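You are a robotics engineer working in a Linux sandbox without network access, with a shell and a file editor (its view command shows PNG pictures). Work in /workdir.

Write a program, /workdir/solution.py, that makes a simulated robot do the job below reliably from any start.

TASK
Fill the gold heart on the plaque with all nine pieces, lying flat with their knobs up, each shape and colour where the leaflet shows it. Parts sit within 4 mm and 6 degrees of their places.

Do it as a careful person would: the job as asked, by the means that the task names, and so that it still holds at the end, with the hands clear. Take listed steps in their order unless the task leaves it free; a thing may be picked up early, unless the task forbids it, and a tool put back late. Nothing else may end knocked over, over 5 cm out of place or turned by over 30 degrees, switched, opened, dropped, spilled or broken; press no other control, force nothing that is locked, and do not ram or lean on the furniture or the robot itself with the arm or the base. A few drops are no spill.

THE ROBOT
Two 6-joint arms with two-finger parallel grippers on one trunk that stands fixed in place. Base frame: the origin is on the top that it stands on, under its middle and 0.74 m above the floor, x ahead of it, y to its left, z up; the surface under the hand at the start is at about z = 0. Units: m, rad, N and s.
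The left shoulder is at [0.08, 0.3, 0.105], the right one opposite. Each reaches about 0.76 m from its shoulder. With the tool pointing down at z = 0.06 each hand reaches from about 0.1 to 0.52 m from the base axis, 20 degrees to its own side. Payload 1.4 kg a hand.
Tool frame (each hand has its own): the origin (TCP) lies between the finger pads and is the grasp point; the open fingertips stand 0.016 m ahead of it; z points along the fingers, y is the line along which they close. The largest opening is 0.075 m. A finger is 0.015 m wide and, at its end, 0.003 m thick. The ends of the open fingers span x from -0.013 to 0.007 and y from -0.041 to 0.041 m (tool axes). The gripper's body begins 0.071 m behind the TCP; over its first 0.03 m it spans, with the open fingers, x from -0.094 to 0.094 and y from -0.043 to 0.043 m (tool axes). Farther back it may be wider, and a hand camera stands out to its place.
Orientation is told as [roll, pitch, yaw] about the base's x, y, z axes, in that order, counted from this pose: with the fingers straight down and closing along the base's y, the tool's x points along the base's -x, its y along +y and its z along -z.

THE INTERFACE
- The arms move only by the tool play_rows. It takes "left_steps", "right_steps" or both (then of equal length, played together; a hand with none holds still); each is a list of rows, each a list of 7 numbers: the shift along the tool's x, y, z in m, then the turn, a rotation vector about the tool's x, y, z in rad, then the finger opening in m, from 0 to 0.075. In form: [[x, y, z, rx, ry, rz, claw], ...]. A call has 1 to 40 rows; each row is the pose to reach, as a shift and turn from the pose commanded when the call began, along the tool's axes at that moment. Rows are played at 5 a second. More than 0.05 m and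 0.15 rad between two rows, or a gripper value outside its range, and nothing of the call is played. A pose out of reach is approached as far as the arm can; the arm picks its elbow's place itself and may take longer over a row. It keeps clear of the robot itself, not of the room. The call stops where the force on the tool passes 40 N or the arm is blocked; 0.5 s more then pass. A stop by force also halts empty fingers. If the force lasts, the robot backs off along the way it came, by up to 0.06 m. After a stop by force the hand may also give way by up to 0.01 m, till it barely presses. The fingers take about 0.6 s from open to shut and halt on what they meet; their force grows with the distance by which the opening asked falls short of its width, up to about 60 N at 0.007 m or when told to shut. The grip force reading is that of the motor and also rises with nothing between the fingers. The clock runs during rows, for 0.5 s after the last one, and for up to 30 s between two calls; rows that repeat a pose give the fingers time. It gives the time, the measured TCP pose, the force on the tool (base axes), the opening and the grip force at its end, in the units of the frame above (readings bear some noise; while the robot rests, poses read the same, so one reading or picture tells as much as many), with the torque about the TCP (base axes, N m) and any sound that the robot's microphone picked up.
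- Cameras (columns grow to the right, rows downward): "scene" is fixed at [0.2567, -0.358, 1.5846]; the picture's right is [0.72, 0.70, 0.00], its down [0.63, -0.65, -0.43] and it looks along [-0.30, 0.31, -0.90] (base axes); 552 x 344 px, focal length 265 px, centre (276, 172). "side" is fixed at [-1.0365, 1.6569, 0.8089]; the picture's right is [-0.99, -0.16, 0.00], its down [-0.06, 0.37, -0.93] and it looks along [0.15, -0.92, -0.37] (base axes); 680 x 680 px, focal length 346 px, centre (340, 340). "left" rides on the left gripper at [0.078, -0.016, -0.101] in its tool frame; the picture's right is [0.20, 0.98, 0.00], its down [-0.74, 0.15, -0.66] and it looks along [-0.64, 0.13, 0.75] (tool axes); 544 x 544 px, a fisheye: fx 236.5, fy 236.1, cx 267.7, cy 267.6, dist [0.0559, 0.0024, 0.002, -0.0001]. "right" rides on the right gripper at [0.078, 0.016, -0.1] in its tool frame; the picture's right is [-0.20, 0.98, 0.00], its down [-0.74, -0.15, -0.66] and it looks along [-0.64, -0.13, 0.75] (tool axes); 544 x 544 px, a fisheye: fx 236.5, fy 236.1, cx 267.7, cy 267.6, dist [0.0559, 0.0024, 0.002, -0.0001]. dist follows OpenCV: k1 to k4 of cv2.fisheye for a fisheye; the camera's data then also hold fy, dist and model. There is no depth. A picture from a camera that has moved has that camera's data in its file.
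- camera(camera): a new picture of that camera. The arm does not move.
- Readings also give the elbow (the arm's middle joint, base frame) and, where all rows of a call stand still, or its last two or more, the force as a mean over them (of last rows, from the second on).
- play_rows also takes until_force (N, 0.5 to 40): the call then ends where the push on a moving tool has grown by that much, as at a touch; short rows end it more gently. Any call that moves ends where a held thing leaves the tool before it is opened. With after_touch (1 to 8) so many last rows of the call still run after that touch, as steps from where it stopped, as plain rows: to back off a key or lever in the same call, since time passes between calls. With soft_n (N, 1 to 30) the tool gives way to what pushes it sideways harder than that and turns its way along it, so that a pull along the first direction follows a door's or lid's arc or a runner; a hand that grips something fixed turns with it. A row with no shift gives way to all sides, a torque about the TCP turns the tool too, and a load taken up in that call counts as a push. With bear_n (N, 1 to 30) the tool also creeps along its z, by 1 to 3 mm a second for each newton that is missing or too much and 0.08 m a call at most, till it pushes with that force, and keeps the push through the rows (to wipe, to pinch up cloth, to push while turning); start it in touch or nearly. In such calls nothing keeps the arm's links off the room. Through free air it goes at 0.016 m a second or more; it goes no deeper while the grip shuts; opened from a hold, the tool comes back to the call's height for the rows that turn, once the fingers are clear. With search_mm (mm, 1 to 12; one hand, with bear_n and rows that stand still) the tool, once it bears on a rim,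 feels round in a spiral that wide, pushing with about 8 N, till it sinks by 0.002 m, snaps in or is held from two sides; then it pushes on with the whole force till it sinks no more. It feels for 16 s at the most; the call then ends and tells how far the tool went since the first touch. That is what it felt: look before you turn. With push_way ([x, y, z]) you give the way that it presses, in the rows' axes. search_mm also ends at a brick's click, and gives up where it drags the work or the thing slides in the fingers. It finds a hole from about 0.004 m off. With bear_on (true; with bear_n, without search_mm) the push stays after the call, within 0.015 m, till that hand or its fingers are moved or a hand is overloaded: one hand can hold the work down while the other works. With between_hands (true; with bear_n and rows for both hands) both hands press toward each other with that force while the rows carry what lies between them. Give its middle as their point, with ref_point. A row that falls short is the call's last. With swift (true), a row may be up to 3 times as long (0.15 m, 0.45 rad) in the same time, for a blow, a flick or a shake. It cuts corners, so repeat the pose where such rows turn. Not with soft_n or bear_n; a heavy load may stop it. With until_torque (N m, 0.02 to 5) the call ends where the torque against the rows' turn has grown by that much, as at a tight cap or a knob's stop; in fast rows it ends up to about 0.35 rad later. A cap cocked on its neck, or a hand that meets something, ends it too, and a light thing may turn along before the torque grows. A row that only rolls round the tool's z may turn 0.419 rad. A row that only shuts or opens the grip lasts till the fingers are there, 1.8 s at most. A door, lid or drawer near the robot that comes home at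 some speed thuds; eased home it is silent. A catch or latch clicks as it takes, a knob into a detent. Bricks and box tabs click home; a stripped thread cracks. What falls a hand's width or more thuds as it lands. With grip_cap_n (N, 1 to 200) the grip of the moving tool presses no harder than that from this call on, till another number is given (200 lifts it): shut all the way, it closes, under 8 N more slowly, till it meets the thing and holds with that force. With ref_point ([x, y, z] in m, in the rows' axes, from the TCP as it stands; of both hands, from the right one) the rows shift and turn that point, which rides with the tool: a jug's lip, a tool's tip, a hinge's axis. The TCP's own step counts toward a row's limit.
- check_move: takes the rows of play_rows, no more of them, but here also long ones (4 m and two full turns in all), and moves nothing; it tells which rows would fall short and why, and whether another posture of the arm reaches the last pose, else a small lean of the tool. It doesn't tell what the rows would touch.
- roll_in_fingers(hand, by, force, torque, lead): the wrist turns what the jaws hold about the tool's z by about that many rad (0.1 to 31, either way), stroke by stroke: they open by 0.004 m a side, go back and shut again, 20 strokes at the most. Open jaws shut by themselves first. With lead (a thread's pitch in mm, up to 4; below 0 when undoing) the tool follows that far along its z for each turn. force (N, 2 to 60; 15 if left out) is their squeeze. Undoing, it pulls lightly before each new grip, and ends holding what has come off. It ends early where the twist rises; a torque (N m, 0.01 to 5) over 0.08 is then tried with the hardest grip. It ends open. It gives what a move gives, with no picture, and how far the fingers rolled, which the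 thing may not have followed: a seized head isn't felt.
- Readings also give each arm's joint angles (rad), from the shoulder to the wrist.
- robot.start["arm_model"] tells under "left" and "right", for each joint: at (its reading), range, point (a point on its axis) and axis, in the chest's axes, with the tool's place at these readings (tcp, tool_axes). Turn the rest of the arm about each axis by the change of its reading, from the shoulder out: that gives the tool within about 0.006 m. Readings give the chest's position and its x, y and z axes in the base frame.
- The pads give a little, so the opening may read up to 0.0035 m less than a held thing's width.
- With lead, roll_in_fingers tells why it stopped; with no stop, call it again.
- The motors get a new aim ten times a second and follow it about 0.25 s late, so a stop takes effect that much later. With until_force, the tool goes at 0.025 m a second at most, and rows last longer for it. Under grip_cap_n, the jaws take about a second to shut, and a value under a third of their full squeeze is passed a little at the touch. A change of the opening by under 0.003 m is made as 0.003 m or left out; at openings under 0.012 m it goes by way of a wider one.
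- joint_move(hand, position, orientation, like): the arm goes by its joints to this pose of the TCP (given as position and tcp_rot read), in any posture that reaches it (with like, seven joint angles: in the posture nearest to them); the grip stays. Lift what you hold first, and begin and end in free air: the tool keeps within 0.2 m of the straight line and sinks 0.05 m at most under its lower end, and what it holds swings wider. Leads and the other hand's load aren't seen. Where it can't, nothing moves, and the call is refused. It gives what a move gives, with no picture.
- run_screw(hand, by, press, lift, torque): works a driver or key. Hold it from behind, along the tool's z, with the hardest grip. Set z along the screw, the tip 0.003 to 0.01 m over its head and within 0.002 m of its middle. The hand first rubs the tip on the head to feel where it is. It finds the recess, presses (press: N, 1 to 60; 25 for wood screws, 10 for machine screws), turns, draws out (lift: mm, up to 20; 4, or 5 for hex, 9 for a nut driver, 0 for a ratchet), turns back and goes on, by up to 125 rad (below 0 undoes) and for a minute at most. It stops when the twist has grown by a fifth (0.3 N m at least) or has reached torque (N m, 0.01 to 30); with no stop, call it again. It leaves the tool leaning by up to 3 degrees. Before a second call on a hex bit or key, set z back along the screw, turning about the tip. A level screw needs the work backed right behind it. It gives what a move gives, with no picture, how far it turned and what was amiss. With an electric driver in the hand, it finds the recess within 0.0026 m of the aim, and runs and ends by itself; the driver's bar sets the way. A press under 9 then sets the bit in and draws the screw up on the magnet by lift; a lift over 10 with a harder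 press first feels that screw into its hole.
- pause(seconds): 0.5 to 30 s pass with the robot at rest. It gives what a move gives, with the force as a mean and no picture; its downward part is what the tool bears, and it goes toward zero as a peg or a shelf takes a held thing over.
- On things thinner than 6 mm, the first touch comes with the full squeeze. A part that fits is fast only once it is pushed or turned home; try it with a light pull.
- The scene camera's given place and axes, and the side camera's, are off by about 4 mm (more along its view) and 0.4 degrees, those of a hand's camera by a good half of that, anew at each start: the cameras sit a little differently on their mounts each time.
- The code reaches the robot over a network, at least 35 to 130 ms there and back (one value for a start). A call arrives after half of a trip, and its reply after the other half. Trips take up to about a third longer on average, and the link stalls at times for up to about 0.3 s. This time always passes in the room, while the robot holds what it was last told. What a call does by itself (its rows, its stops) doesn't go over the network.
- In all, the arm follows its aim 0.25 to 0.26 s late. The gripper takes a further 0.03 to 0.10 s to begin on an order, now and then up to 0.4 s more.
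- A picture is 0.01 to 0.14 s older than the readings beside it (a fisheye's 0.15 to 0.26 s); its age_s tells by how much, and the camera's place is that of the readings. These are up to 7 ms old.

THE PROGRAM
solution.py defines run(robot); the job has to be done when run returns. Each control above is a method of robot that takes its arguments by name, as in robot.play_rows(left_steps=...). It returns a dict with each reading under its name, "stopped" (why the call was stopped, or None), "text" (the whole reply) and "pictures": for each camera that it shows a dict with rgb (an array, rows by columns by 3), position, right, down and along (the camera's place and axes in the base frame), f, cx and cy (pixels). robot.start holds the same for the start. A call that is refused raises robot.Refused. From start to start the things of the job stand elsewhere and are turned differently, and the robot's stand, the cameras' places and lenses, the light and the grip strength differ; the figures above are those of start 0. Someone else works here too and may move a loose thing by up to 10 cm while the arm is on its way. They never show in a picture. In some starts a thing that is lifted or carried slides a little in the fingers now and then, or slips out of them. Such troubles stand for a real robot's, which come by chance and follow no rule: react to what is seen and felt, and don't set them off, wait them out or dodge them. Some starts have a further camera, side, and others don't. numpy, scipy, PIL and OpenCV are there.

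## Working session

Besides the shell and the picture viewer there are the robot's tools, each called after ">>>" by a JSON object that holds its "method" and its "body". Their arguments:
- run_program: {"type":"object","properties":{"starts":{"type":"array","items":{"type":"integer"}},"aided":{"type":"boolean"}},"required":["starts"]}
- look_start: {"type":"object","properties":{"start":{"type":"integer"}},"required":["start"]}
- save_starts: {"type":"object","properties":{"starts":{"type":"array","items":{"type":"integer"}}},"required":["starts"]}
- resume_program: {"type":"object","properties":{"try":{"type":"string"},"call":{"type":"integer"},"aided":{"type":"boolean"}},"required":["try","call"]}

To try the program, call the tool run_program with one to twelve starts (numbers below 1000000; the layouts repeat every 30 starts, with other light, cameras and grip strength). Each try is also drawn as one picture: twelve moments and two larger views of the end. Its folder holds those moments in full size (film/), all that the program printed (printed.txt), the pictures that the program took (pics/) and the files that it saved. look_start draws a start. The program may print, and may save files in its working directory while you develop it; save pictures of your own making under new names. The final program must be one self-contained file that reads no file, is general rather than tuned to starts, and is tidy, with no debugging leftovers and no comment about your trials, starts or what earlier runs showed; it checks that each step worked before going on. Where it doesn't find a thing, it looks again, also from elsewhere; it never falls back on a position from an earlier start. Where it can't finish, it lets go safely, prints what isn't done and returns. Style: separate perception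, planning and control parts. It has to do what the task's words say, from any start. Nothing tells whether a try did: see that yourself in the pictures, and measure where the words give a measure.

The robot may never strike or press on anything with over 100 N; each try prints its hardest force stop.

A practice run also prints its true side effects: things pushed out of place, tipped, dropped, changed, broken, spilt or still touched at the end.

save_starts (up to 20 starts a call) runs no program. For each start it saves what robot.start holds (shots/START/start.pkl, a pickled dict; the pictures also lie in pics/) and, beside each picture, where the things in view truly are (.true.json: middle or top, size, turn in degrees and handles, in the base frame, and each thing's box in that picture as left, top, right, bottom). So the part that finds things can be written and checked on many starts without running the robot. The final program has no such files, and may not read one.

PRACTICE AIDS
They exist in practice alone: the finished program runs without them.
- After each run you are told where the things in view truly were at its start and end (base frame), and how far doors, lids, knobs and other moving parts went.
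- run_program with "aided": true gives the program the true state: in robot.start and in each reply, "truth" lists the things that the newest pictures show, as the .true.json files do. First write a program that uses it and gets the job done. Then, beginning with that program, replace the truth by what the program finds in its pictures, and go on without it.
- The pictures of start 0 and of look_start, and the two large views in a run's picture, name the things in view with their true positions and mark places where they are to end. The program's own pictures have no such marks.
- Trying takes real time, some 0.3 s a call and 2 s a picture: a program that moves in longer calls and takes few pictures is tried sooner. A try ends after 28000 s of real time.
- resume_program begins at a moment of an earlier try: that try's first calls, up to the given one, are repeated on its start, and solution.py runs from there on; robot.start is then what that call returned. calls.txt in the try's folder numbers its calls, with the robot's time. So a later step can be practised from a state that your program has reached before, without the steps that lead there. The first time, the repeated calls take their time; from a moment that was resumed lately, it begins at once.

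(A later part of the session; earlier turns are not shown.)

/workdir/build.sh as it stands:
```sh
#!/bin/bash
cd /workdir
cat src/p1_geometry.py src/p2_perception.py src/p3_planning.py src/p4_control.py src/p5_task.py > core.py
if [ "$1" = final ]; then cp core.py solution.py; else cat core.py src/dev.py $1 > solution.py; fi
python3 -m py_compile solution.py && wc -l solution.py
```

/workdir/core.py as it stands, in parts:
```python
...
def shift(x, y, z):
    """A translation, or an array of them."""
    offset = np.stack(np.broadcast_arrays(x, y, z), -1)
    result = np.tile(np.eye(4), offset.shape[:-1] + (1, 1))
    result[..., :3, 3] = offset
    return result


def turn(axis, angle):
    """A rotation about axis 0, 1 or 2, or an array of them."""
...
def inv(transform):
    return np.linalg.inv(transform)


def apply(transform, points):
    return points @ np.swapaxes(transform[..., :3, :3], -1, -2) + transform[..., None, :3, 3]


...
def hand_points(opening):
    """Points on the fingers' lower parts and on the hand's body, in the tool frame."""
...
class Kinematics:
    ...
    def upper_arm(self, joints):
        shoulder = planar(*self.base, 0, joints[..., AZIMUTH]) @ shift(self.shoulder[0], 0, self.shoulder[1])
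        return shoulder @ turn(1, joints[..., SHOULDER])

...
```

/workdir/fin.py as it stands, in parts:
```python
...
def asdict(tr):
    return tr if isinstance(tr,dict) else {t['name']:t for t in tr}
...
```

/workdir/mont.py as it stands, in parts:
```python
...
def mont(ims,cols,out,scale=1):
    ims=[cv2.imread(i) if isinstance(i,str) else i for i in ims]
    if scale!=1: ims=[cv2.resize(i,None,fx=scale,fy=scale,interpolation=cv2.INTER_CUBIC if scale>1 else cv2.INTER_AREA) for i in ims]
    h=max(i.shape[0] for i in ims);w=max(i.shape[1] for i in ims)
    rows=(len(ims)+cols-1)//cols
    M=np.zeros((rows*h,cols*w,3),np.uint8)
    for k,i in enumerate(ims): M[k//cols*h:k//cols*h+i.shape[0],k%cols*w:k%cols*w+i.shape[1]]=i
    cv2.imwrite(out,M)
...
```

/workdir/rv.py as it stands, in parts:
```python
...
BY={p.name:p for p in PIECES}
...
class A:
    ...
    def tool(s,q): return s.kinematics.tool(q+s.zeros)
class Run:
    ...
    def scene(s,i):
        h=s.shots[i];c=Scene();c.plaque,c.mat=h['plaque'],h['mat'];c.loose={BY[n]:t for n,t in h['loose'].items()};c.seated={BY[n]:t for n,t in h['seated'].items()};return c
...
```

```bash
cd /workdir; cat src/dev.py src/x_drop.py rv.py fin.py ed.py; ls runs | tail -30
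```

```text
# ---------------------------------------------------------------- development hooks
import pickle, time, traceback, base64, zlib
np.set_printoptions(precision=1, suppress=True, linewidth=220)
LOG = dict(shots=[], moves=[], events=[], marks={})
STATE = dict(calls=0, truth=None, time=0, job=None)
BY = {p.name: p for p in PIECES}
RESUME = None
EXPERIMENT = None


class Spy:
    def __init__(self, robot):
        self._robot, self.start, self.Refused = robot, robot.start, robot.Refused

    def __getattr__(self, name):
        def call(**kw):
            reply = getattr(self._robot, name)(**kw)
            STATE['calls'] += 1
            STATE['time'] = reply.get('time_s', STATE['time'])
            if reply.get('truth'):
                STATE['truth'] = reply['truth']
            if reply.get('stopped'):
                note('STOPPED', reply['text'][:300].replace('\n', ' | '))
            return reply
        return call


def note(*words):
    text = [f"[{STATE['calls']} p{len(LOG['shots'])} {STATE['time']:.0f}s]", *[round(float(w), 2) if isinstance(w, float) else w for w in words]]
    with open('notes.txt', 'a') as out:
        print(*text, file=out)
    if str(words[0]).split()[:1] in (['SETBACK'], ['NOT'], ['STOPPED']):
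        print(*[str(w)[:90] for w in text])


def named(d):
    return {p.name: t for p, t in d.items()}


def snapshot(job):
    s = job.scene
    arms = {}
    for side, arm in job.arms.items():
        arms[side] = {k: v for k, v in vars(arm).items() if k not in ('robot', 'scene', 'kinematics', 'piece')}
        arms[side].update(kinematics=vars(arm.kinematics), piece=arm.piece and arm.piece.name)
    return pickle.dumps(dict(arms=arms, parked=job.parked, shunned=named(job.tried), mat=s.mat, plaque=s.plaque,
                             loose=named(s.loose), seated=named(s.seated), last_seen=named(s.last_seen)))


def restore(robot, data):
    d = pickle.loads(data)
    job = Job.__new__(Job)
    s = job.scene = Scene()
    s.mat, s.plaque = d['mat'], d['plaque']
    s.loose, s.seated, s.last_seen, job.tried = ({BY[n]: t for n, t in d[k].items()} for k in ('loose', 'seated', 'last_seen', 'shunned'))
    job.parked, job.arms = d['parked'], {}
    for side, a in d['arms'].items():
        arm = job.arms[side] = Arm.__new__(Arm)
        vars(arm).update(a)
        arm.kinematics = Kinematics.__new__(Kinematics)
        vars(arm.kinematics).update(a['kinematics'])
        arm.robot, arm.scene, arm.piece = robot, s, a['piece'] and BY[a['piece']]
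    return job


def marked(name):
    inner = getattr(Job, name)

    def method(self, *a, **k):
        LOG['marks'][STATE['calls']] = snapshot(self)
        return inner(self, *a, **k)
    setattr(Job, name, method)


for _name in ('advance', 'insert', 'inspect', 'seat'):
    marked(_name)
_shoot, _follow = Arm.shoot, Arm.follow


def shoot(self):
    shot = _shoot(self)
    picture = dict(shot.picture)
    del picture['rgb']
    scene = self.scene
    LOG['shots'].append(dict(side=self.side, picture=picture, joints=shot.joints, opening=shot.opening, zeros=self.zeros, mount=self.mount,
                             grey=self.grey, truth=STATE['truth'], call=STATE['calls'], plaque=scene.plaque, mat=scene.mat,
                             loose=named(scene.loose), seated=named(scene.seated), piece=self.piece and self.piece.name, grip=self.grip))
    return shot


def follow(self, path, free=True):
    start, lag = self.joints, self.lag.copy()
    try:
        _follow(self, path, free)
    finally:
        LOG['moves'].append(dict(side=self.side, start=start, path=np.array(path), command=self.command, end=self.joints, lag=lag, free=free,
                                 call=STATE['calls'], width=self.width, opening=self.opening))


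Arm.shoot, Arm.follow = shoot, follow


def run(robot):
    began = time.time()
    if RESUME:
        STATE['calls'] = RESUME[0]
        job = restore(Spy(robot), zlib.decompress(base64.b64decode(RESUME[1])))
    else:
        job = Job(Spy(robot))
    try:
        EXPERIMENT(job) if EXPERIMENT else job.run()
    except Exception:
        print(traceback.format_exc())
    note('zeros', [arm.zeros * 1e3 for arm in job.arms.values()], 'real', time.time() - began, 'cpu', time.process_time())
    LOG['kin'] = {side: vars(arm.kinematics) for side, arm in job.arms.items()}
    pickle.dump(LOG, open('log.pkl', 'wb'))


DROPPED = set()
_follow2 = Arm.follow


def follow2(self, path, free=True):
    rng = STATE.setdefault('rng', np.random.default_rng(int(abs(self.joints.sum()) * 1e6)))
    if self.piece and free and len(path) > 6 and self.piece not in DROPPED and self.opening == 0 and rng.random() < 0.22:
        DROPPED.add(self.piece)
        _follow2(self, path[:rng.integers(len(path) // 2, len(path))], free)
        note('STOPPED inject', self.piece.name, self.carried()[:3, 3] * 1e3)
        self.set_fingers(0.02)
        self.set_fingers(0.0)
        raise Halted('injected slip')
    _follow2(self, path, free)


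Arm.follow = follow2
import pickle,glob,sys,importlib
from core import *
import core
from mont import mont
np.set_printoptions(precision=1,suppress=True,linewidth=220)
BY={p.name:p for p in PIECES}
for p in PIECES: BY[''.join(w[0] for w in p.name.split()[:2])]=p
class A:
    def joints_for(s,T): return s.kinematics.joints(T)-s.zeros
    def tool(s,q): return s.kinematics.tool(q+s.zeros)
class Run:
    def __init__(s,name):
        s.dir=glob.glob(f'/workdir/runs/{name}')[0];s.log=pickle.load(open(s.dir+'/log.pkl','rb'));s.shots=s.log['shots']
        fs=sorted(glob.glob(s.dir+'/pics/*.png'),key=lambda f:int(f.split('/')[-1].split('_')[0]));s.files=[f for f in fs if not f.split('/')[-1].startswith('000')][-len(s.shots):]
        s.kin={};s.arms={}
        for d in('left','right'):
            s.kin[d]=Kinematics.__new__(Kinematics);vars(s.kin[d]).update(s.log['kin'][d])
            a=s.arms[d]=A();a.kinematics=s.kin[d];a.side=d;c=[x for x in s.shots if x['side']==d]
            if c: a.zeros,a.mount,a.grey=c[-1]['zeros'],c[-1]['mount'],c[-1]['grey']
    def rgb(s,i): return cv2.imread(s.files[i])[...,::-1]
    def view(s,i):
        h=s.shots[i];a=s.arms[h['side']]
        v=View({**h['picture'],'rgb':s.rgb(i)},a.grey,a.tool(h['joints']),a.mount,h['opening']);v.raw=s.rgb(i);return v
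    def scene(s,i):
        h=s.shots[i];c=Scene();c.plaque,c.mat=h['plaque'],h['mat'];c.loose={BY[n]:t for n,t in h['loose'].items()};c.seated={BY[n]:t for n,t in h['seated'].items()};return c
def canvas(v,sc): return cv2.resize(np.ascontiguousarray(v.raw[...,::-1]),None,fx=sc,fy=sc,interpolation=cv2.INTER_CUBIC)
def dots(im,px,sc,col,r=14):
    for p in px: cv2.circle(im,tuple(np.round(((p+0.5)*sc-0.5)*16).astype(int).tolist()),r,col,-1,cv2.LINE_AA,4)
def crop(im,c,sc,h):
    c=np.clip((np.array(c)*sc).astype(int),h,544*sc-h);return im[c[1]-h:c[1]+h,c[0]-h:c[0]+h].copy()
def label(im,t): cv2.putText(im,str(t),(4,18),0,0.6,(0,0,0),4);cv2.putText(im,str(t),(4,18),0,0.6,(255,255,255),1);return im
def drawfit(im,v,p,T,clear,sc):
    for m in (trace(v.hiding([apply(T,KNOB)]),p.edges,T,2,clear),trace(v,KNOB_EDGES,T,2,True,False)):
        ms=misses_of([m],T);w=m.weights>0
        dots(im,v.project(apply(T,m.points))[m.counted|w],sc,(255,255,255),14)
        dots(im,m.pixels[w&(np.abs(ms)<0.8)],sc,(0,255,0),20);dots(im,m.pixels[w&(np.abs(ms)>=0.8)],sc,(0,0,255),28)
def showfit(v,p,T,clear=True,sc=6,h=330,tag=''):
    im=canvas(v,sc);drawfit(im,v,p,T,clear,sc)
    return label(crop(im,v.project(apply(T,np.array([[0,0,PLATE]])))[0],sc,h),tag)
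def heart(r,i,sc=3,h=330,tag=''):
    v=r.view(i);return label(crop(canvas(v,sc),v.project(r.shots[i]['plaque'][None,:3,3])[0],sc,h),f'{i} {tag}')
def grid(ims,n,out='v/a.png'): mont(ims,n,out)
import sys,pickle,glob
exec(open('src/p1_geometry.py').read())
np.set_printoptions(precision=1,suppress=True,linewidth=200)
def truth_pose(piece,tr):
    t=[x for n,x in tr.items() if n.startswith(piece.name.replace(' piece',''))]
    if not t: return None,0
    t=t[0];bb=(piece.outline.max(0)+piece.outline.min(0))/2
    return planar(*t['centre'][:2],t['centre'][2]-0.012,np.radians(t['yaw']))@shift(*-bb,0),t.get('tilt',0)
def asdict(tr):
    return tr if isinstance(tr,dict) else {t['name']:t for t in tr}
def errors(tr):
    tr=asdict(tr);t=tr['heart plaque'];P=planar(*t['centre'][:2],FLOOR,np.radians(t['yaw']));out={}
    for p in PIECES:
        t=[x for n,x in tr.items() if n.startswith(p.name.replace(' piece',''))]
        if not t: continue
        T,tl=truth_pose(p,tr);bb=(p.outline.max(0)+p.outline.min(0))/2
        e=inv(p.slot)@turned_like(p,inv(P)@T,p.slot)
        mid=apply(inv(P),np.array([t[0]['centre']]))[0,:2]-(p.slot[:2,3]+bb)
        out[p.name]=(e[:3,3]*1e3,np.degrees(yaw_of(e)),tl,mid*1e3)
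    return out
if __name__=='__main__':
    for d in sorted(sum([glob.glob(f'runs/{a}*') for a in sys.argv[1:]],[])):
        L=pickle.load(open(d+'/log.pkl','rb'));tr=L['shots'][-1]['truth']
        print(d)
        for n,(e,y,tl,m) in errors(tr).items(): print(f'   {n:22s} {e} |{norm(e[:2]):.1f}| mid {norm(m):.1f} yaw {y:.1f} tilt {tl}')
def sub(f,a,b):
    f=f if '/' in f else [g for g in __import__('glob').glob('src/*.py') if g.startswith('src/'+f)][0]
    s=open(f).read();assert s.count(a)==1,(f,a,s.count(a));open(f,'w').write(s.replace(a,b))
014_start35
014_start37
014_start40
014_start43
014_start46
014_start48
014_start52
014_start56
014_start57
014_start59
015_start0
016_start0
017_start1
017_start11
017_start12
017_start14
017_start15
017_start19
017_start34
017_start43
017_start48
017_start6
017_start8
017_start9
018_start10
018_start20
018_start21
018_start23
018_start24
018_start25
```

```bash
cd /workdir; ./build.sh; cat > q.py <<'E'
from rv import *
from fin import truth_pose, asdict
for run,name,lo,hi in (('018_start25','blue quarter',74,100),('018_start10','pink quarter',58,84),('018_start23','pink wedge',108,135)):
    r=Run(run);p=BY[name];print(run,len(r.shots))
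    for i in range(lo,min(hi,len(r.shots))):
        h=r.shots[i];tr=asdict(h['truth']);t=[x for n,x in tr.items() if n.startswith(name)]
        print(i,h['side'],h['piece'],(np.array(t[0]['centre'])*1e3,t[0].get('yaw'),t[0].get('tilt'),[k for k in t[0] if k not in('name','centre','yaw','tilt','size','box')]) if t else None,name in h['loose'])
E
python3 q.py; grep -n "SETBACK\|STOPPED" runs/018_start25/notes.txt | cut -c1-200 | head -30
```

```text
1705 solution.py
018_start25 361
74 left None (array([508., 234.,  21.]), 68.0, 0, ['foot_top_z']) True
75 left None (array([508., 234.,  21.]), 68.0, 0, ['foot_top_z']) True
76 left blue quarter (array([505., 234.,  70.]), 68.0, 1, ['foot_top_z']) False
77 left None (array([483., 131.,  24.]), 169.0, 131, ['foot_top_z']) False
78 left None (array([483., 131.,  24.]), 169.0, 131, ['foot_top_z']) False
79 left None (array([483., 131.,  24.]), 169.0, 131, ['foot_top_z']) False
80 left None (array([483., 131.,  24.]), 169.0, 131, ['foot_top_z']) False
81 left None (array([483., 131.,  24.]), 169.0, 131, ['foot_top_z']) False
82 right None (array([483., 131.,  24.]), 169.0, 131, ['foot_top_z']) False
83 right None (array([483., 131.,  24.]), 169.0, 131, ['foot_top_z']) False
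84 left None (array([483., 131.,  24.]), 169.0, 131, ['foot_top_z']) False
85 left None (array([483., 131.,  24.]), 169.0, 131, ['foot_top_z']) False
86 left None (array([483., 131.,  24.]), 169.0, 131, ['foot_top_z']) False
87 right None (array([483., 131.,  24.]), 169.0, 131, ['foot_top_z']) False
88 left None (array([483., 131.,  24.]), 169.0, 131, ['foot_top_z']) False
89 right None (array([483., 131.,  24.]), 169.0, 131, ['foot_top_z']) False
90 right None (array([483., 131.,  24.]), 169.0, 131, ['foot_top_z']) False
91 left None (array([483., 131.,  24.]), 169.0, 131, ['foot_top_z']) False
92 left None (array([483., 131.,  24.]), 169.0, 131, ['foot_top_z']) False
93 right None (array([483., 131.,  24.]), 169.0, 131, ['foot_top_z']) False
94 left None (array([483., 131.,  24.]), 169.0, 131, ['foot_top_z']) False
95 right None (array([483., 131.,  24.]), 169.0, 131, ['foot_top_z']) False
96 right None (array([483., 131.,  24.]), 169.0, 131, ['foot_top_z']) False
97 left None (array([483., 131.,  24.]), 169.0, 131, ['foot_top_z']) False
98 left None (array([483., 131.,  24.]), 169.0, 131, ['foot_top_z']) False
99 left None (array([483., 131.,  24.]), 169.0, 131, ['foot_top_z']) False
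018_start10 733
58 left None (array([235., 322.,  21.]), 73.0, 0, ['foot_top_z']) True
59 left pink quarter (array([237., 324.,  73.]), 73.0, 0, ['foot_top_z']) False
60 left None (array([296., 230.,  24.]), 92.0, 131, ['foot_top_z']) False
61 left None (array([296., 230.,  24.]), 92.0, 131, ['foot_top_z']) False
62 left None (array([296., 230.,  24.]), 92.0, 131, ['foot_top_z']) False
63 left None (array([296., 230.,  24.]), 92.0, 131, ['foot_top_z']) False
64 left None (array([296., 230.,  24.]), 92.0, 131, ['foot_top_z']) False
65 left None (array([296., 230.,  24.]), 92.0, 131, ['foot_top_z']) False
66 left None (array([296., 230.,  24.]), 92.0, 131, ['foot_top_z']) False
67 left None (array([296., 230.,  24.]), 92.0, 131, ['foot_top_z']) False
68 left None (array([296., 230.,  24.]), 92.0, 131, ['foot_top_z']) False
69 right None (array([296., 230.,  24.]), 92.0, 131, ['foot_top_z']) False
70 right None (array([296., 230.,  24.]), 92.0, 131, ['foot_top_z']) False
71 right None (array([296., 230.,  24.]), 92.0, 131, ['foot_top_z']) False
72 left None (array([296., 230.,  24.]), 92.0, 131, ['foot_top_z']) False
73 left None (array([296., 230.,  24.]), 92.0, 131, ['foot_top_z']) False
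74 left None (array([296., 230.,  24.]), 92.0, 131, ['foot_top_z']) False
75 right None (array([296., 230.,  24.]), 92.0, 131, ['foot_top_z']) False
76 right None (array([296., 230.,  24.]), 92.0, 131, ['foot_top_z']) False
77 right None (array([296., 230.,  24.]), 92.0, 131, ['foot_top_z']) False
78 right None (array([296., 230.,  24.]), 92.0, 131, ['foot_top_z']) False
79 left None (array([296., 230.,  24.]), 92.0, 131, ['foot_top_z']) False
80 left None (array([296., 230.,  24.]), 92.0, 131, ['foot_top_z']) False
81 left None (array([296., 230.,  24.]), 92.0, 131, ['foot_top_z']) False
82 left None (array([296., 230.,  24.]), 92.0, 131, ['foot_top_z']) False
83 left None (array([296., 230.,  24.]), 92.0, 131, ['foot_top_z']) False
018_start23 378
108 left None (array([501.,  82.,  21.]), 79.0, 0, ['foot_top_z']) True
109 left None (array([501.,  82.,  21.]), 79.0, 0, ['foot_top_z']) True
110 left pink wedge (array([500.,  84.,  76.]), 79.0, 2, ['foot_top_z']) False
111 left None (array([363.,  27.,  42.]), -136.0, 0, ['foot_top_z']) False
112 left None (array([363.,  27.,  42.]), -136.0, 0, ['foot_top_z']) False
113 left None (array([363.,  27.,  42.]), -136.0, 0, ['foot_top_z']) False
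114 right None (array([363.,  27.,  42.]), -136.0, 0, ['foot_top_z']) False
115 left None (array([363.,  27.,  42.]), -136.0, 0, ['foot_top_z']) False
116 right None (array([363.,  27.,  42.]), -136.0, 0, ['foot_top_z']) True
117 left None (array([363.,  27.,  42.]), -136.0, 0, ['foot_top_z']) False
118 left None (array([363.,  27.,  42.]), -136.0, 0, ['foot_top_z']) False
119 left None (array([363.,  27.,  42.]), -136.0, 0, ['foot_top_z']) False
120 right None (array([363.,  27.,  42.]), -136.0, 0, ['foot_top_z']) False
121 right None (array([363.,  27.,  42.]), -136.0, 0, ['foot_top_z']) False
122 left None (array([363.,  27.,  42.]), -136.0, 0, ['foot_top_z']) False
123 right None (array([363.,  27.,  42.]), -136.0, 0, ['foot_top_z']) False
124 left None (array([363.,  27.,  42.]), -136.0, 0, ['foot_top_z']) False
125 left None (array([363.,  27.,  42.]), -136.0, 0, ['foot_top_z']) False
126 right None (array([363.,  27.,  42.]), -136.0, 0, ['foot_top_z']) False
127 right None (array([363.,  27.,  42.]), -136.0, 0, ['foot_top_z']) False
128 right None (array([363.,  27.,  42.]), -136.0, 0, ['foot_top_z']) False
129 left None (array([363.,  27.,  42.]), -136.0, 0, ['foot_top_z']) False
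130 left None (array([363.,  27.,  42.]), -136.0, 0, ['foot_top_z']) False
131 left None (array([363.,  27.,  42.]), -136.0, 0, ['foot_top_z']) False
132 right None (array([363.,  27.,  42.]), -136.0, 0, ['foot_top_z']) False
133 right None (array([363.,  27.,  42.]), -136.0, 0, ['foot_top_z']) False
134 right None (array([363.,  27.,  42.]), -136.0, 0, ['foot_top_z']) False
5:[34 p15 98s] STOPPED inject teal square [316.2 105.8  66.6]
6:[36 p15 102s] SETBACK injected slip
43:[100 p37 222s] STOPPED inject purple slanted piece [381.7 124.4  66.6]
44:[102 p37 226s] SETBACK injected slip
124:[214 p77 430s] STOPPED inject blue quarter [452.4 129.2  64.1]
125:[216 p77 433s] SETBACK injected slip
126:[269 p97 572s] STOPPED time_s: 571.8 | left_position: [0.2998, 0.3778, 0.1946] | left_tcp_rot: [0.007, -0.461, 0.304] | left_contact_force: [0.5, 0.4, 0.7] | left_ft_torque: [-0.02, -0.01, 0.0] | 
127:[269 p97 572s] SETBACK right arm: stopped in row 16 (right hand): the arm was blocked (forearm on something outside); the commanded pose is now the measured one
128:[320 p117 706s] STOPPED time_s: 705.9 | left_position: [0.3004, 0.3781, 0.1946] | left_tcp_rot: [0.002, -0.463, 0.304] | left_contact_force: [0.8, 0.1, 0.1] | left_ft_torque: [0.02, -0.02, -0.03] 
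129:[320 p117 706s] SETBACK right arm: stopped in row 14 (right hand): the arm was blocked (forearm on something outside); the commanded pose is now the measured one
130:[371 p137 841s] STOPPED time_s: 840.6 | left_position: [0.3019, 0.3768, 0.192] | left_tcp_rot: [-0.005, -0.457, 0.304] | left_contact_force: [-0.4, -0.3, 0.6] | left_ft_torque: [0.0, 0.02, -0.04] 
131:[371 p137 841s] SETBACK right arm: stopped in row 15 (right hand): the arm was blocked (hand on something outside); the commanded pose is now the measured one
132:[422 p157 971s] STOPPED time_s: 971.2 | left_position: [0.2998, 0.3774, 0.1923] | left_tcp_rot: [-0.005, -0.457, 0.302] | left_contact_force: [0.5, 0.3, -0.4] | left_ft_torque: [0.0, -0.01, -0.03]
133:[422 p157 971s] SETBACK right arm: stopped in row 17 (right hand): the arm was blocked; the commanded pose is now the measured one
134:[473 p177 1102s] STOPPED time_s: 1101.5 | left_position: [0.3013, 0.377, 0.1925] | left_tcp_rot: [-0.012, -0.45, 0.304] | left_contact_force: [-0.5, 0.2, 0.2] | left_ft_torque: [-0.01, -0.02, -0.0
135:[473 p177 1102s] SETBACK right arm: stopped in row 16 (right hand): the arm was blocked (forearm on something outside); the commanded pose is now the measured one
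136:[524 p197 1234s] STOPPED time_s: 1234.2 | left_position: [0.3003, 0.3781, 0.1915] | left_tcp_rot: [-0.021, -0.451, 0.3] | left_contact_force: [-1.1, 1.0, 0.5] | left_ft_torque: [0.01, -0.02, -0.03
137:[524 p197 1234s] SETBACK right arm: stopped in row 15 (right hand): the arm was blocked; the commanded pose is now the measured one
139:[543 p205 1279s] SETBACK the blue quarter is not where it was
140:[555 p211 1307s] SETBACK no hand can take the blue quarter
141:[567 p217 1336s] SETBACK no hand can take the blue quarter
142:[621 p237 1483s] STOPPED time_s: 1482.9 | left_position: [0.3015, 0.3778, 0.1916] | left_tcp_rot: [-0.023, -0.448, 0.304] | left_contact_force: [0.1, 1.2, -0.7] | left_ft_torque: [-0.03, 0.01, 0.0
143:[621 p237 1483s] SETBACK right arm: stopped in row 13 (right hand): the arm was blocked; the commanded pose is now the measured one
144:[676 p257 1634s] STOPPED time_s: 1634.0 | left_position: [0.3001, 0.3791, 0.1932] | left_tcp_rot: [-0.028, -0.45, 0.313] | left_contact_force: [0.3, 0.6, -0.1] | left_ft_torque: [-0.02, -0.01, 0.0
145:[676 p257 1634s] SETBACK right arm: stopped in row 13 (right hand): the arm was blocked (forearm on something outside); the commanded pose is now the measured one
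146:[731 p277 1782s] STOPPED time_s: 1781.8 | left_position: [0.2986, 0.3788, 0.1897] | left_tcp_rot: [-0.037, -0.44, 0.32] | left_contact_force: [1.0, 0.0, -0.3] | left_ft_torque: [0.01, 0.02, 0.02] 
147:[731 p277 1782s] SETBACK right arm: stopped in row 7 (right hand): the arm was blocked; the commanded pose is now the measured one
148:[782 p295 1924s] STOPPED time_s: 1924.0 | left_position: [0.2984, 0.38, 0.1894] | left_tcp_rot: [-0.037, -0.44, 0.318] | left_contact_force: [1.2, 0.1, -0.4] | left_ft_torque: [0.0, 0.0, -0.01] | 
149:[782 p295 1924s] SETBACK right arm: stopped in row 13 (right hand): the arm was blocked; the commanded pose is now the measured one
156:[794 p300 1951s] SETBACK the fingers did not shut on the knob of the pink wedge
```

```bash
cd /workdir; ls shots | tr '\n' ' '; ls shots/25 shots/25/pics; cat mont.py; cat > q.py <<'E'
import cv2,glob,numpy as np
from mont import mont
ims=[]
for s in range(30):
    f=glob.glob(f'shots/{s}/pics/*scene.png')
    if f:
        im=cv2.imread(f[0]);cv2.putText(im,str(s),(4,24),0,0.9,(0,0,255),2);ims.append(cv2.resize(im,(330,206)))
mont(ims,5,'v/a.png')
E
python3 q.py
```

```text
0 1 10 11 12 13 14 15 16 17 18 19 2 20 21 22 23 24 25 26 27 28 29 3 4 5 6 7 8 9 shots/25:
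pics
start.pkl

shots/25/pics:
000_left.json
000_left.png
000_left.true.json
000_right.json
000_right.png
000_right.true.json
000_scene.json
000_scene.png
000_scene.true.json
000_side.json
000_side.png
000_side.true.json
import cv2,sys,numpy as np
def mont(ims,cols,out,scale=1):
    ims=[cv2.imread(i) if isinstance(i,str) else i for i in ims]
    if scale!=1: ims=[cv2.resize(i,None,fx=scale,fy=scale,interpolation=cv2.INTER_CUBIC if scale>1 else cv2.INTER_AREA) for i in ims]
    h=max(i.shape[0] for i in ims);w=max(i.shape[1] for i in ims)
    rows=(len(ims)+cols-1)//cols
    M=np.zeros((rows*h,cols*w,3),np.uint8)
    for k,i in enumerate(ims): M[k//cols*h:k//cols*h+i.shape[0],k%cols*w:k%cols*w+i.shape[1]]=i
    cv2.imwrite(out,M)
if __name__=='__main__':
    mont(sys.argv[4:],int(sys.argv[2]),sys.argv[1],float(sys.argv[3]))
```

View /workdir/v/a.png

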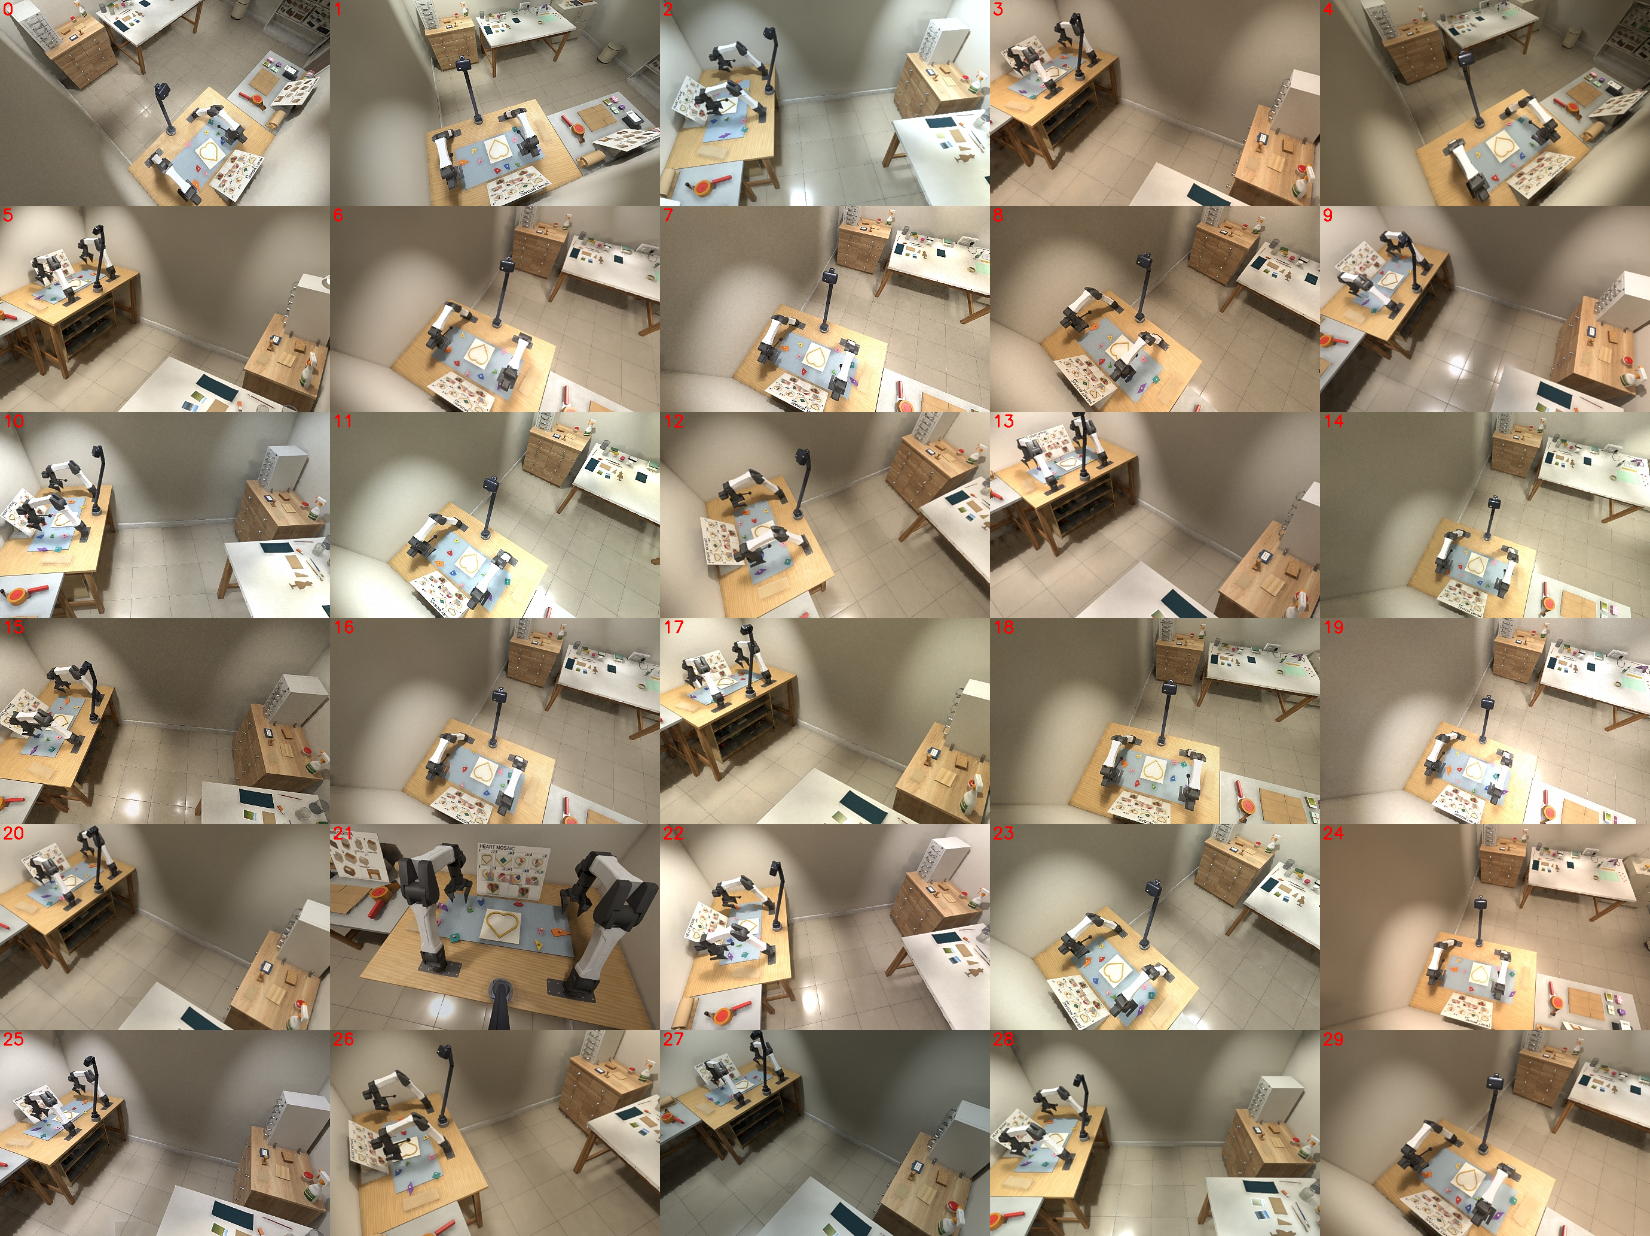

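```bash
cd /workdir; cat > q.py <<'E'
from rv import *
import re
for run in ('018_start25','018_start10'):
    r=Run(run);print(run,'mat',r.shots[-1]['mat']*1e3)
    calls={int(m.group(1)):m.group(2) for m in re.finditer(r'\[(\d+) p\d+ \d+s\] SETBACK (right arm: stopped.*)',open(r.dir+'/notes.txt').read())}
    for m in r.log['moves']:
        if m['call'] in calls:
            k=r.kin[m['side']];T=r.arms['right'].tool(m['end']);pts=apply(T,hand_points(0.075))
            cam=(T@r.arms['right'].mount)[:3,3];W=(T@inv(k.hand))[:3,3]
            U=k.upper_arm(m['end'])@shift(0,0,k.links[0]);F=U@turn(1,m['end'][2])@shift(0,0,k.links[1])
            print(m['call'],np.degrees(m['end']),'tcp',T[:3,3]*1e3,'miny',round(pts[:,1].min()*1e3),'cam',cam*1e3,'w',W*1e3,'fore',F[:3,3]*1e3,calls[m['call']][46:90])
E
python3 q.py; python3 - <<'E'
import json
for s in (0,25):
    d=json.load(open(f'/workdir/shots/{s}/pics/000_scene.true.json'))
    d=d if isinstance(d,list) else d.get('things',d)
    for t in d: 
        print(s,str(t)[:200])
    break
E
```

```text
018_start25 mat [392.  90.]
269 [-34.7   2.9  85.6  90.3  -0.9  -0.1] tcp [ 260.2 -442.2  135.9] miny -538 cam [ 208.3 -384.6  237.7] w [ 292.2 -473.   302.1] fore [ 294.5 -462.7  375.5]  arm was blocked (forearm on something outsi
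320 [-34.    4.6  83.8  90.7  -1.   -4.7] tcp [ 265.2 -445.9  135.5] miny -538 cam [ 208.4 -393.9  237.6] w [ 300.5 -474.3  301.4] fore [ 303.2 -464.   375. ]  arm was blocked (forearm on something outsi
371 [-33.6   5.5  82.8  90.6  -1.4  -2.8] tcp [ 271.9 -445.   135.5] miny -539 cam [ 215.7 -392.   237.5] w [ 305.3 -475.   301.6] fore [ 307.9 -464.4  375.2]  arm was blocked (hand on something outside)
422 [-33.8   5.   83.7  90.6  -1.2   1.2] tcp [ 269.3 -441.9  134.6] miny -539 cam [ 218.4 -385.1  237.3] w [ 302.2 -474.6  300.3] fore [ 305.2 -464.5  373.9]  arm was blocked; the commanded pose is now 
473 [-33.3   6.4  82.4  91.4  -0.9  -1.9] tcp [ 270.7 -444.1  133.9] miny -539 cam [ 217.9 -391.1  237.6] w [ 308.1 -475.6  298.8] fore [ 312.1 -465.9  372.5]  arm was blocked (forearm on something outsi
524 [-32.9   7.5  81.2  92.   -0.6  -5.1] tcp [ 273.  -446.9  134.2] miny -538 cam [ 217.5 -397.4  238.3] w [ 313.2 -475.9  298.9] fore [ 317.6 -466.4  372.6]  arm was blocked; the commanded pose is now 
621 [-32.    9.4  80.2  91.6  -1.3 -11.8] tcp [ 279.4 -450.4  128.9] miny -535 cam [ 217.6 -410.4  233.5] w [ 322.5 -476.7  293.4] fore [ 327.6 -467.2  367.2]  arm was blocked; the commanded pose is now 
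676 [-31.8   9.7  80.5  90.4  -1.9 -13.4] tcp [ 283.2 -451.4  125.2] miny -535 cam [ 218.6 -413.8  229. ] w [ 324.7 -477.1  290.1] fore [ 329.3 -467.2  364. ]  arm was blocked (forearm on something outsi
731 [-29.   17.1  73.8  88.8  -2.8 -35.5] tcp [ 321.6 -473.4  112. ] miny -533 cam [ 242.6 -467.5  212.4] w [ 362.6 -481.1  278.9] fore [ 366.2 -469.5  353.3] arm was blocked; the commanded pose is now t
782 [-24.8  31.8  61.   82.8  -6.3  -8.2] tcp [ 409.5 -459.3   73.7] miny -544 cam [ 333.  -426.6  170.8] w [ 433.9 -488.4  241.4] fore [ 433.3 -472.5  316.8]  arm was blocked; the commanded pose is now 
946 [ 43.7  55.9  27.1  93.6  12.3 -14.9] tcp [429.9 -28.   45. ] miny -120 cam [356.7 -68.8 141.6] w [428.2  29.1 207.2] fore [413.3  38.  283.9]  arm was blocked (hand on something outside)
018_start10 mat [344.  90.]
213 [-29.3  13.5  72.7  94.7   1.2 -16.2] tcp [ 300.5 -457.4  137.6] miny -531 cam [ 229.5 -420.2  240.5] w [ 345.4 -474.3  302.8] fore [ 350.6 -462.9  378.5] arm was blocked; the commanded pose is now t
258 [-35.3   0.8  90.1  91.6   2.6 -37.1] tcp [ 226.2 -461.6  126.6] miny -517 cam [ 150.8 -444.4  231.6] w [ 278.3 -467.1  290.5] fore [ 285.  -459.2  365.3] arm was blocked; the commanded pose is now t
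301 [-29.8  12.4  75.9  94.    1.5 -19.4] tcp [ 289.2 -457.5  130.6] miny -528 cam [ 218.8 -424.7  235.4] w [ 338.5 -473.7  294.6] fore [ 345.3 -463.5  370.2] arm was blocked; the commanded pose is now t
378 [-34.3   3.3  86.8  90.1   0.9   2.5] tcp [ 259.2 -439.3  127.8] miny -537 cam [ 208.6 -376.2  230. ] w [ 292.8 -471.7  293.4] fore [ 297.3 -461.7  368.5]  arm was blocked (forearm on something outsi
423 [-33.1   4.9  85.   89.9   0.4   2.6] tcp [ 270.3 -438.9  127.6] miny -537 cam [ 217.6 -377.   229.7] w [ 302.9 -471.3  293.4] fore [ 307.  -460.7  368.6]  arm was blocked (forearm on something outsi
468 [-32.6   5.5  83.2  90.4  -0.1  -1.2] tcp [ 275.5 -441.7  132.1] miny -536 cam [ 216.4 -383.9  233. ] w [ 307.3 -471.5  298.6] fore [ 310.5 -460.1  373.8]  arm was blocked; the commanded pose is now 
513 [-32.6   5.6  82.8  90.6  -0.3   1.4] tcp [ 277.4 -440.1  133.4] miny -537 cam [ 221.  -380.   234.4] w [ 307.8 -471.8  299.8] fore [ 310.9 -460.4  375. ]  arm was blocked (forearm on something outsi
558 [-32.    7.2  81.1  91.4  -0.1  -0.2] tcp [ 281.5 -441.4  133.4] miny -537 cam [ 223.9 -383.9  235.3] w [ 314.9 -472.5  299.3] fore [ 318.8 -461.4  374.6]  arm was blocked (forearm on something outsi
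603 [-31.7   7.8  79.7  91.9  -0.4  -2.2] tcp [ 285.2 -443.5  136.3] miny -537 cam [ 224.4 -388.4  237.6] w [ 318.2 -473.3  302.5] fore [ 321.7 -461.8  377.9]  arm was blocked; the commanded pose is now 
1852 [-29.   14.9  74.1  93.3   3.9 -21.7] tcp [ 297.  -467.2  125.7] miny -529 cam [ 227.  -434.9  230.9] w [ 350.4 -475.1  289.1] fore [ 357.3 -464.4  364.7] arm was blocked; the commanded pose is now t
1897 [-26.5  23.9  59.7 100.3  -0.   -5.4] tcp [ 340.2 -449.8  136.2] miny -539 cam [ 279.4 -407.5  243.5] w [ 389.  -479.6  298.5] fore [ 398.  -468.5  374.6]  arm was blocked (hand on something outside)
1942 [-27.7  18.3  64.9  94.6  -2.5  -7.4] tcp [ 341.2 -451.4  142.5] miny -538 cam [ 267.8 -408.4  241.3] w [ 371.  -478.3  309.8] fore [ 372.9 -464.1  385.7]  arm was blocked; the commanded pose is now 
1987 [-30.3   9.8  69.4  91.7  -6.9  -9.8] tcp [ 330.5 -449.   168.1] miny -535 cam [ 243.4 -406.   255.1] w [ 335.8 -475.4  338.1] fore [ 329.8 -457.7  412.7]  arm was blocked; the commanded pose is now 
0 {'name': 'heart plaque', 'centre': [0.417, 0.102, 0.019], 'size': [0.21, 0.21, 0.02], 'yaw': 81.0, 'tilt': 0, 'foot_top_z': [0.009, 0.029], 'box': [326, 230, 378, 283]}
0 {'name': 'teal square piece', 'centre': [0.232, 0.359, 0.021], 'size': [0.067, 0.067, 0.024], 'yaw': 157.0, 'tilt': 0, 'foot_top_z': [0.009, 0.033], 'box': [348, 199, 358, 208]}
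0 {'name': 'orange long piece', 'centre': [0.49, -0.208, 0.021], 'size': [0.067, 0.101, 0.024], 'yaw': -137.0, 'tilt': 0, 'foot_top_z': [0.009, 0.033], 'box': [321, 299, 334, 320]}
0 {'name': 'purple slanted piece', 'centre': [0.475, 0.405, 0.021], 'size': [0.033, 0.1, 0.024], 'yaw': 16.0, 'tilt': 0, 'foot_top_z': [0.009, 0.033]}
0 {'name': 'yellow triangle piece', 'centre': [0.263, 0.239, 0.021], 'size': [0.033, 0.066, 0.024], 'yaw': 1.0, 'tilt': 0, 'foot_top_z': [0.009, 0.033], 'box': [343, 218, 350, 225]}
0 {'name': 'red quarter piece', 'centre': [0.425, -0.081, 0.021], 'size': [0.067, 0.047, 0.024], 'yaw': 138.0, 'tilt': 0, 'foot_top_z': [0.009, 0.033], 'box': [328, 275, 337, 288]}
0 {'name': 'pink quarter piece', 'centre': [0.22, 0.019, 0.021], 'size': [0.047, 0.067, 0.024], 'yaw': 7.0, 'tilt': 0, 'foot_top_z': [0.009, 0.033], 'box': [311, 236, 319, 246]}
0 {'name': 'blue quarter piece', 'centre': [0.442, 0.276, 0.021], 'size': [0.047, 0.067, 0.024], 'yaw': -144.0, 'tilt': 0, 'foot_top_z': [0.009, 0.033], 'box': [369, 232, 377, 242]}
0 {'name': 'green wedge piece', 'centre': [0.366, 0.305, 0.021], 'size': [0.033, 0.047, 0.024], 'yaw': 15.0, 'tilt': 0, 'foot_top_z': [0.009, 0.033]}
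0 {'name': 'pink wedge piece', 'centre': [0.502, -0.072, 0.021], 'size': [0.033, 0.047, 0.024], 'yaw': 90.0, 'tilt': 0, 'foot_top_z': [0.009, 0.033], 'box': [341, 286, 350, 292]}
0 {'name': 'heart mosaic project board', 'centre': [0.379, 0.094, 0.005], 'size': [0.76, 0.34, 0.009], 'yaw': -91.0, 'tilt': 0, 'foot_top_z': [0.0, 0.009], 'box': [280, 193, 400, 324]}
0 {'name': 'cardboard base', 'centre': [0.429, 0.594, 0.005], 'size': [0.106, 0.238, 0.01], 'yaw': 97.0, 'tilt': 0, 'foot_top_z': [0.0, 0.01], 'box': [381, 182, 421, 216]}
0 {'name': 'heart mosaic leaflet', 'centre': [0.669, 0.094, 0.133], 'size': [0.42, 0.193, 0.265], 'yaw': -90.0, 'tilt': 0, 'foot_top_z': [0.0, 0.265], 'box': [350, 250, 443, 338]}
0 {'name': 'desk caddy project board', 'centre': [0.372, 0.094, -0.28], 'size': [0.76, 0.34, 0.025], 'yaw': -90.0, 'tilt': 0, 'foot_top_z': [-0.293, -0.268]}
```

```bash
cd /workdir; cat > q.py <<'E'
from rv import *
import re
for run in ('018_start25',):
    r=Run(run)
    calls={int(m.group(1)):m.group(2) for m in re.finditer(r'\[(\d+) p\d+ \d+s\] SETBACK (right arm: .*)',open(r.dir+'/notes.txt').read())}
    last=None;n=0
    for m in r.log['moves']:
        if m['side']!='right': continue
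        show=m['call'] in calls or last in calls or (925<m['call']<960)
        if show and n<60:
            n+=1
            print(m['call'],'*' if m['call'] in calls else ' ',len(m['path']),'end',np.degrees(m['end']).round(0),'miss',(m['end']-m['path'][-1])*1e3,'lag0',m['lag'][:,0]*1e3)
        last=m['call']
E
python3 q.py; sed -n '155,185p' runs/018_start25/notes.txt | cut -c1-170
```

```text
269 * 16 end [-35.   3.  86.  90.  -1.  -0.] miss [ 433.2  197.1 -191.4   -5.   -31.  -636.7] lag0 [ 0.6  4.5  3.3  3.7 -1.3  1.6]
270   6 end [-16. -18.  91.  77.   0.  -2.] miss [-19.4   1.4   2.1   1.6 -13.  -27.5] lag0 [ 0.6  4.5  3.3  3.7 -1.3  1.6]
320 * 16 end [-34.   5.  84.  91.  -1.  -5.] miss [ 446.4  227.4 -221.6    2.3  -32.3 -717.5] lag0 [ -5.4   3.8  10.3   5.5  -2.5 -17.2]
321   6 end [-16. -18.  91.  77.  -1.  -2.] miss [-18.8   5.4  -2.8  -1.9 -28.4 -31.2] lag0 [ -5.4   3.8  10.3   5.5  -2.5 -17.2]
371 * 16 end [-34.   5.  83.  91.  -1.  -3.] miss [ 454.   242.8 -239.4    0.4  -40.  -684.9] lag0 [ -2.    6.3  13.1   3.6  -8.6 -46.4]
372   6 end [-17. -19.  91.  78.  -1.  -2.] miss [-28.4 -14.6  -0.3  13.9 -35.2 -17. ] lag0 [ -2.    6.3  13.1   3.6  -8.6 -46.4]
422 * 16 end [-34.   5.  84.  91.  -1.   1.] miss [ 448.9  234.5 -224.9    1.6  -35.7 -614.9] lag0 [  0.8 -18.7  40.2  -1.3 -13.  -53.8]
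423   6 end [-17. -20.  91.  78.  -1.  -2.] miss [-30.8 -30.9  -4.7  11.6 -32.2 -20.4] lag0 [  0.8 -18.7  40.2  -1.3 -13.  -53.8]
473 * 16 end [-33.   6.  82.  91.  -1.  -2.] miss [ 457.6  259.3 -246.9   15.8  -30.8 -669.3] lag0 [  6.5 -57.8  81.6 -19.6 -19.6 -53.8]
474   6 end [-16. -21.  90.  79.  -1.  -0.] miss [-19.9 -60.4 -10.9  26.  -28.7   5.2] lag0 [  6.5 -57.8  81.6 -19.6 -19.6 -53.8]
524 * 16 end [-33.   7.  81.  92.  -1.  -5.] miss [ 466.2  278.1 -268.5   25.1  -26.  -723.7] lag0 [  18.  -101.1  130.8  -44.8  -19.8  -39.5]
525   6 end [-16. -23.  89.  79.   0.  -0.] miss [-14.4 -79.6 -32.   42.3 -14.7   4.1] lag0 [  18.  -101.1  130.8  -44.8  -19.8  -39.5]
621 * 16 end [-32.   9.  80.  92.  -1. -12.] miss [ 481.1  311.6 -285.9   17.9  -37.3 -840.8] lag0 [  41.9 -160.   181.8  -69.4  -12.8  -23.8]
622   6 end [-14. -24.  88.  81.   2.   1.] miss [  21.8 -106.4  -57.7   62.1   22.5   21.5] lag0 [  41.9 -160.   181.8  -69.4  -12.8  -23.8]
676 * 16 end [-32.  10.  81.  90.  -2. -13.] miss [ 484.1  317.2 -279.6   -1.9  -48.1 -869.9] lag0 [  66.8 -215.6  210.2  -68.9   -0.4   -6.6]
677   6 end [-11. -25.  86.  81.   5.   2.] miss [  66.6 -128.8  -78.3   70.9   64.5   43.9] lag0 [  66.8 -215.6  210.2  -68.9   -0.4   -6.6]
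731 * 16 end [-29.  17.  74.  89.  -3. -35.] miss [  534.1   445.8  -397.1   -30.4   -64.2 -1254.2] lag0 [  99.1 -286.5  253.3  -77.4   34.2   19. ]
732   8 end [ -7. -26.  82.  84.   7.   2.] miss [ 144.2 -134.9 -147.8  120.   109.7   54.7] lag0 [  99.1 -286.5  253.3  -77.4   34.2   19. ]
782 * 12 end [-25.  32.  61.  83.  -6.  -8.] miss [ -67.   -33.7  315.2 -134.1 -116.8  -91.7] lag0 [ 209.5 -417.3  116.3   29.1  101.    83.9]
783   12 end [  4. -21.  75.  87.  17.   9.] miss [ 331.3  -58.8 -279.8  179.1  286.6  161.4] lag0 [ 209.5 -417.3  116.3   29.1  101.    83.9]
946 * 21 end [ 44.  56.  27.  94.  12. -15.] miss [-354.4  241.4 -140.3  212.5  212.8 -214.4] lag0 [ 420.2 -463.2  -61.7  143.   287.2  187.3]
947   23 end [-42. -43.  90.  90. -37. -16.] miss [-470.9 -431.6  -14.7  228.8 -661.6 -259.8] lag0 [ 420.2 -463.2  -61.7  143.   287.2  187.3]
985 * 21 end [-58. -42.  86. 101. -50. -30.] miss [-2127.9 -1476.2   889.1   340.5  -883.2  -481.1] lag0 [ 113.6 -841.3  -71.6  293.8 -139.1   12.5]
986 * 10 end [119. -21.  80. 185.  48. 152.] miss [2336.4  -44.9 -195.5 1885.8  820.8 2667.7] lag0 [ 113.6 -841.3  -71.6  293.8 -139.1   12.5]
987   8 end [119. -21.  80. 185.  48. 152.] miss [   2.9 -190.6  226.3  -41.7   11.9   -7.8] lag0 [ 113.6 -841.3  -71.6  293.8 -139.1   12.5]
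[793 p300 1949s] grasp miss [ -7.8 -16.9 -11.4] 0.95 0.82
[794 p300 1951s] SETBACK the fingers did not shut on the knob of the pink wedge
[799 p301 1958s] ===== pink wedge left spot [355.2 249.2] cost 7.91
[801 p302 1963s] pick change [-1.7  1.1  0.9  0.   0.   7.5] 0.99 0.86
[803 p303 1967s] grasp miss [19.7 -5.4  2. ] 0.96 0.35
[805 p304 1971s] grasp miss [19.  -5.4  1.2] 1.0 0.38
[807 p305 1974s] grasp miss [15.9 -5.5  0.5] 0.96 0.36
[809 p306 1978s] grasp miss [12.7  0.4  0.8] 0.96 0.38
[810 p306 1980s] SETBACK the fingers did not shut on the knob of the pink wedge
[815 p307 1988s] ===== pink wedge left spot [355.2 249.2] cost 8.2
[817 p308 1993s] pick change [-2.   2.   1.8  0.   0.   3.8] 0.97 0.67
[819 p309 1998s] grasp miss [ 7.3  0.  -0.4] 0.97 0.58
[821 p310 2001s] grasp miss [ 7.   0.4 -0.7] 1.0 0.58
[823 p311 2004s] grasp miss [ 1.1 -3.2 -3.9] 1.0 0.61
[825 p312 2007s] grasp miss [-3.7 -1.4 -2.6] 0.98 0.65
[828 p313 2012s]       held 0.02 0.02 1.0 [-1.7 -3.5  1.  -5.9  6.2  8.8] 4.21
[829 p313 2016s] STOPPED inject pink wedge [403.  236.3  79.1]
[831 p313 2019s] SETBACK injected slip
[836 p314 2027s] ===== pink wedge left spot None cost 1.18
[838 p315 2033s] pick change [0.6 0.7 0.5 0.  0.  4.5] 0.99 0.86
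[840 p316 2038s] grasp miss [0.8 6.  1.1] 1.0 0.76
[842 p317 2041s] grasp miss [-0.3  1.7  0.2] 0.95 0.62
[845 p318 2045s]       held 0.39 0.26 0.96 [-0.8  1.6  0.   2.5  5.2 -9.8] 1.51
[847 p319 2051s]       held 0.89 0.61 False False False
[849 p320 2054s]       held 0.8 0.55 0.82 [ 0.   0.3 -0.3  4.2 -5.   6.6] 0.14
[849 p320 2054s]    crossing [-1.3  8.6 -0.2 24.4 -2.7  4. ] above 7.94
[850 p320 2056s]    crossing [-4.4  8.8 -0.7 10.3  8.5 10.3] above 5.78
[851 p320 2058s]    crossing [-2.8  6.4 -0.5  4.5  4.1 -5.4] above 5.41
[852 p320 2061s]    crossing [-0.2  4.1 -0.   2.6 -2.8  2.4] above 4.38
[853 p320 2063s]    crossing [-1.8  3.4 -0.3  5.3  2.7  3.9] above 6.53
[854 p321 2063s]       held 0.8 0.55 0.82 [-0.   0.1 -0.   5.4 -8.3  1.7] 0.08
```

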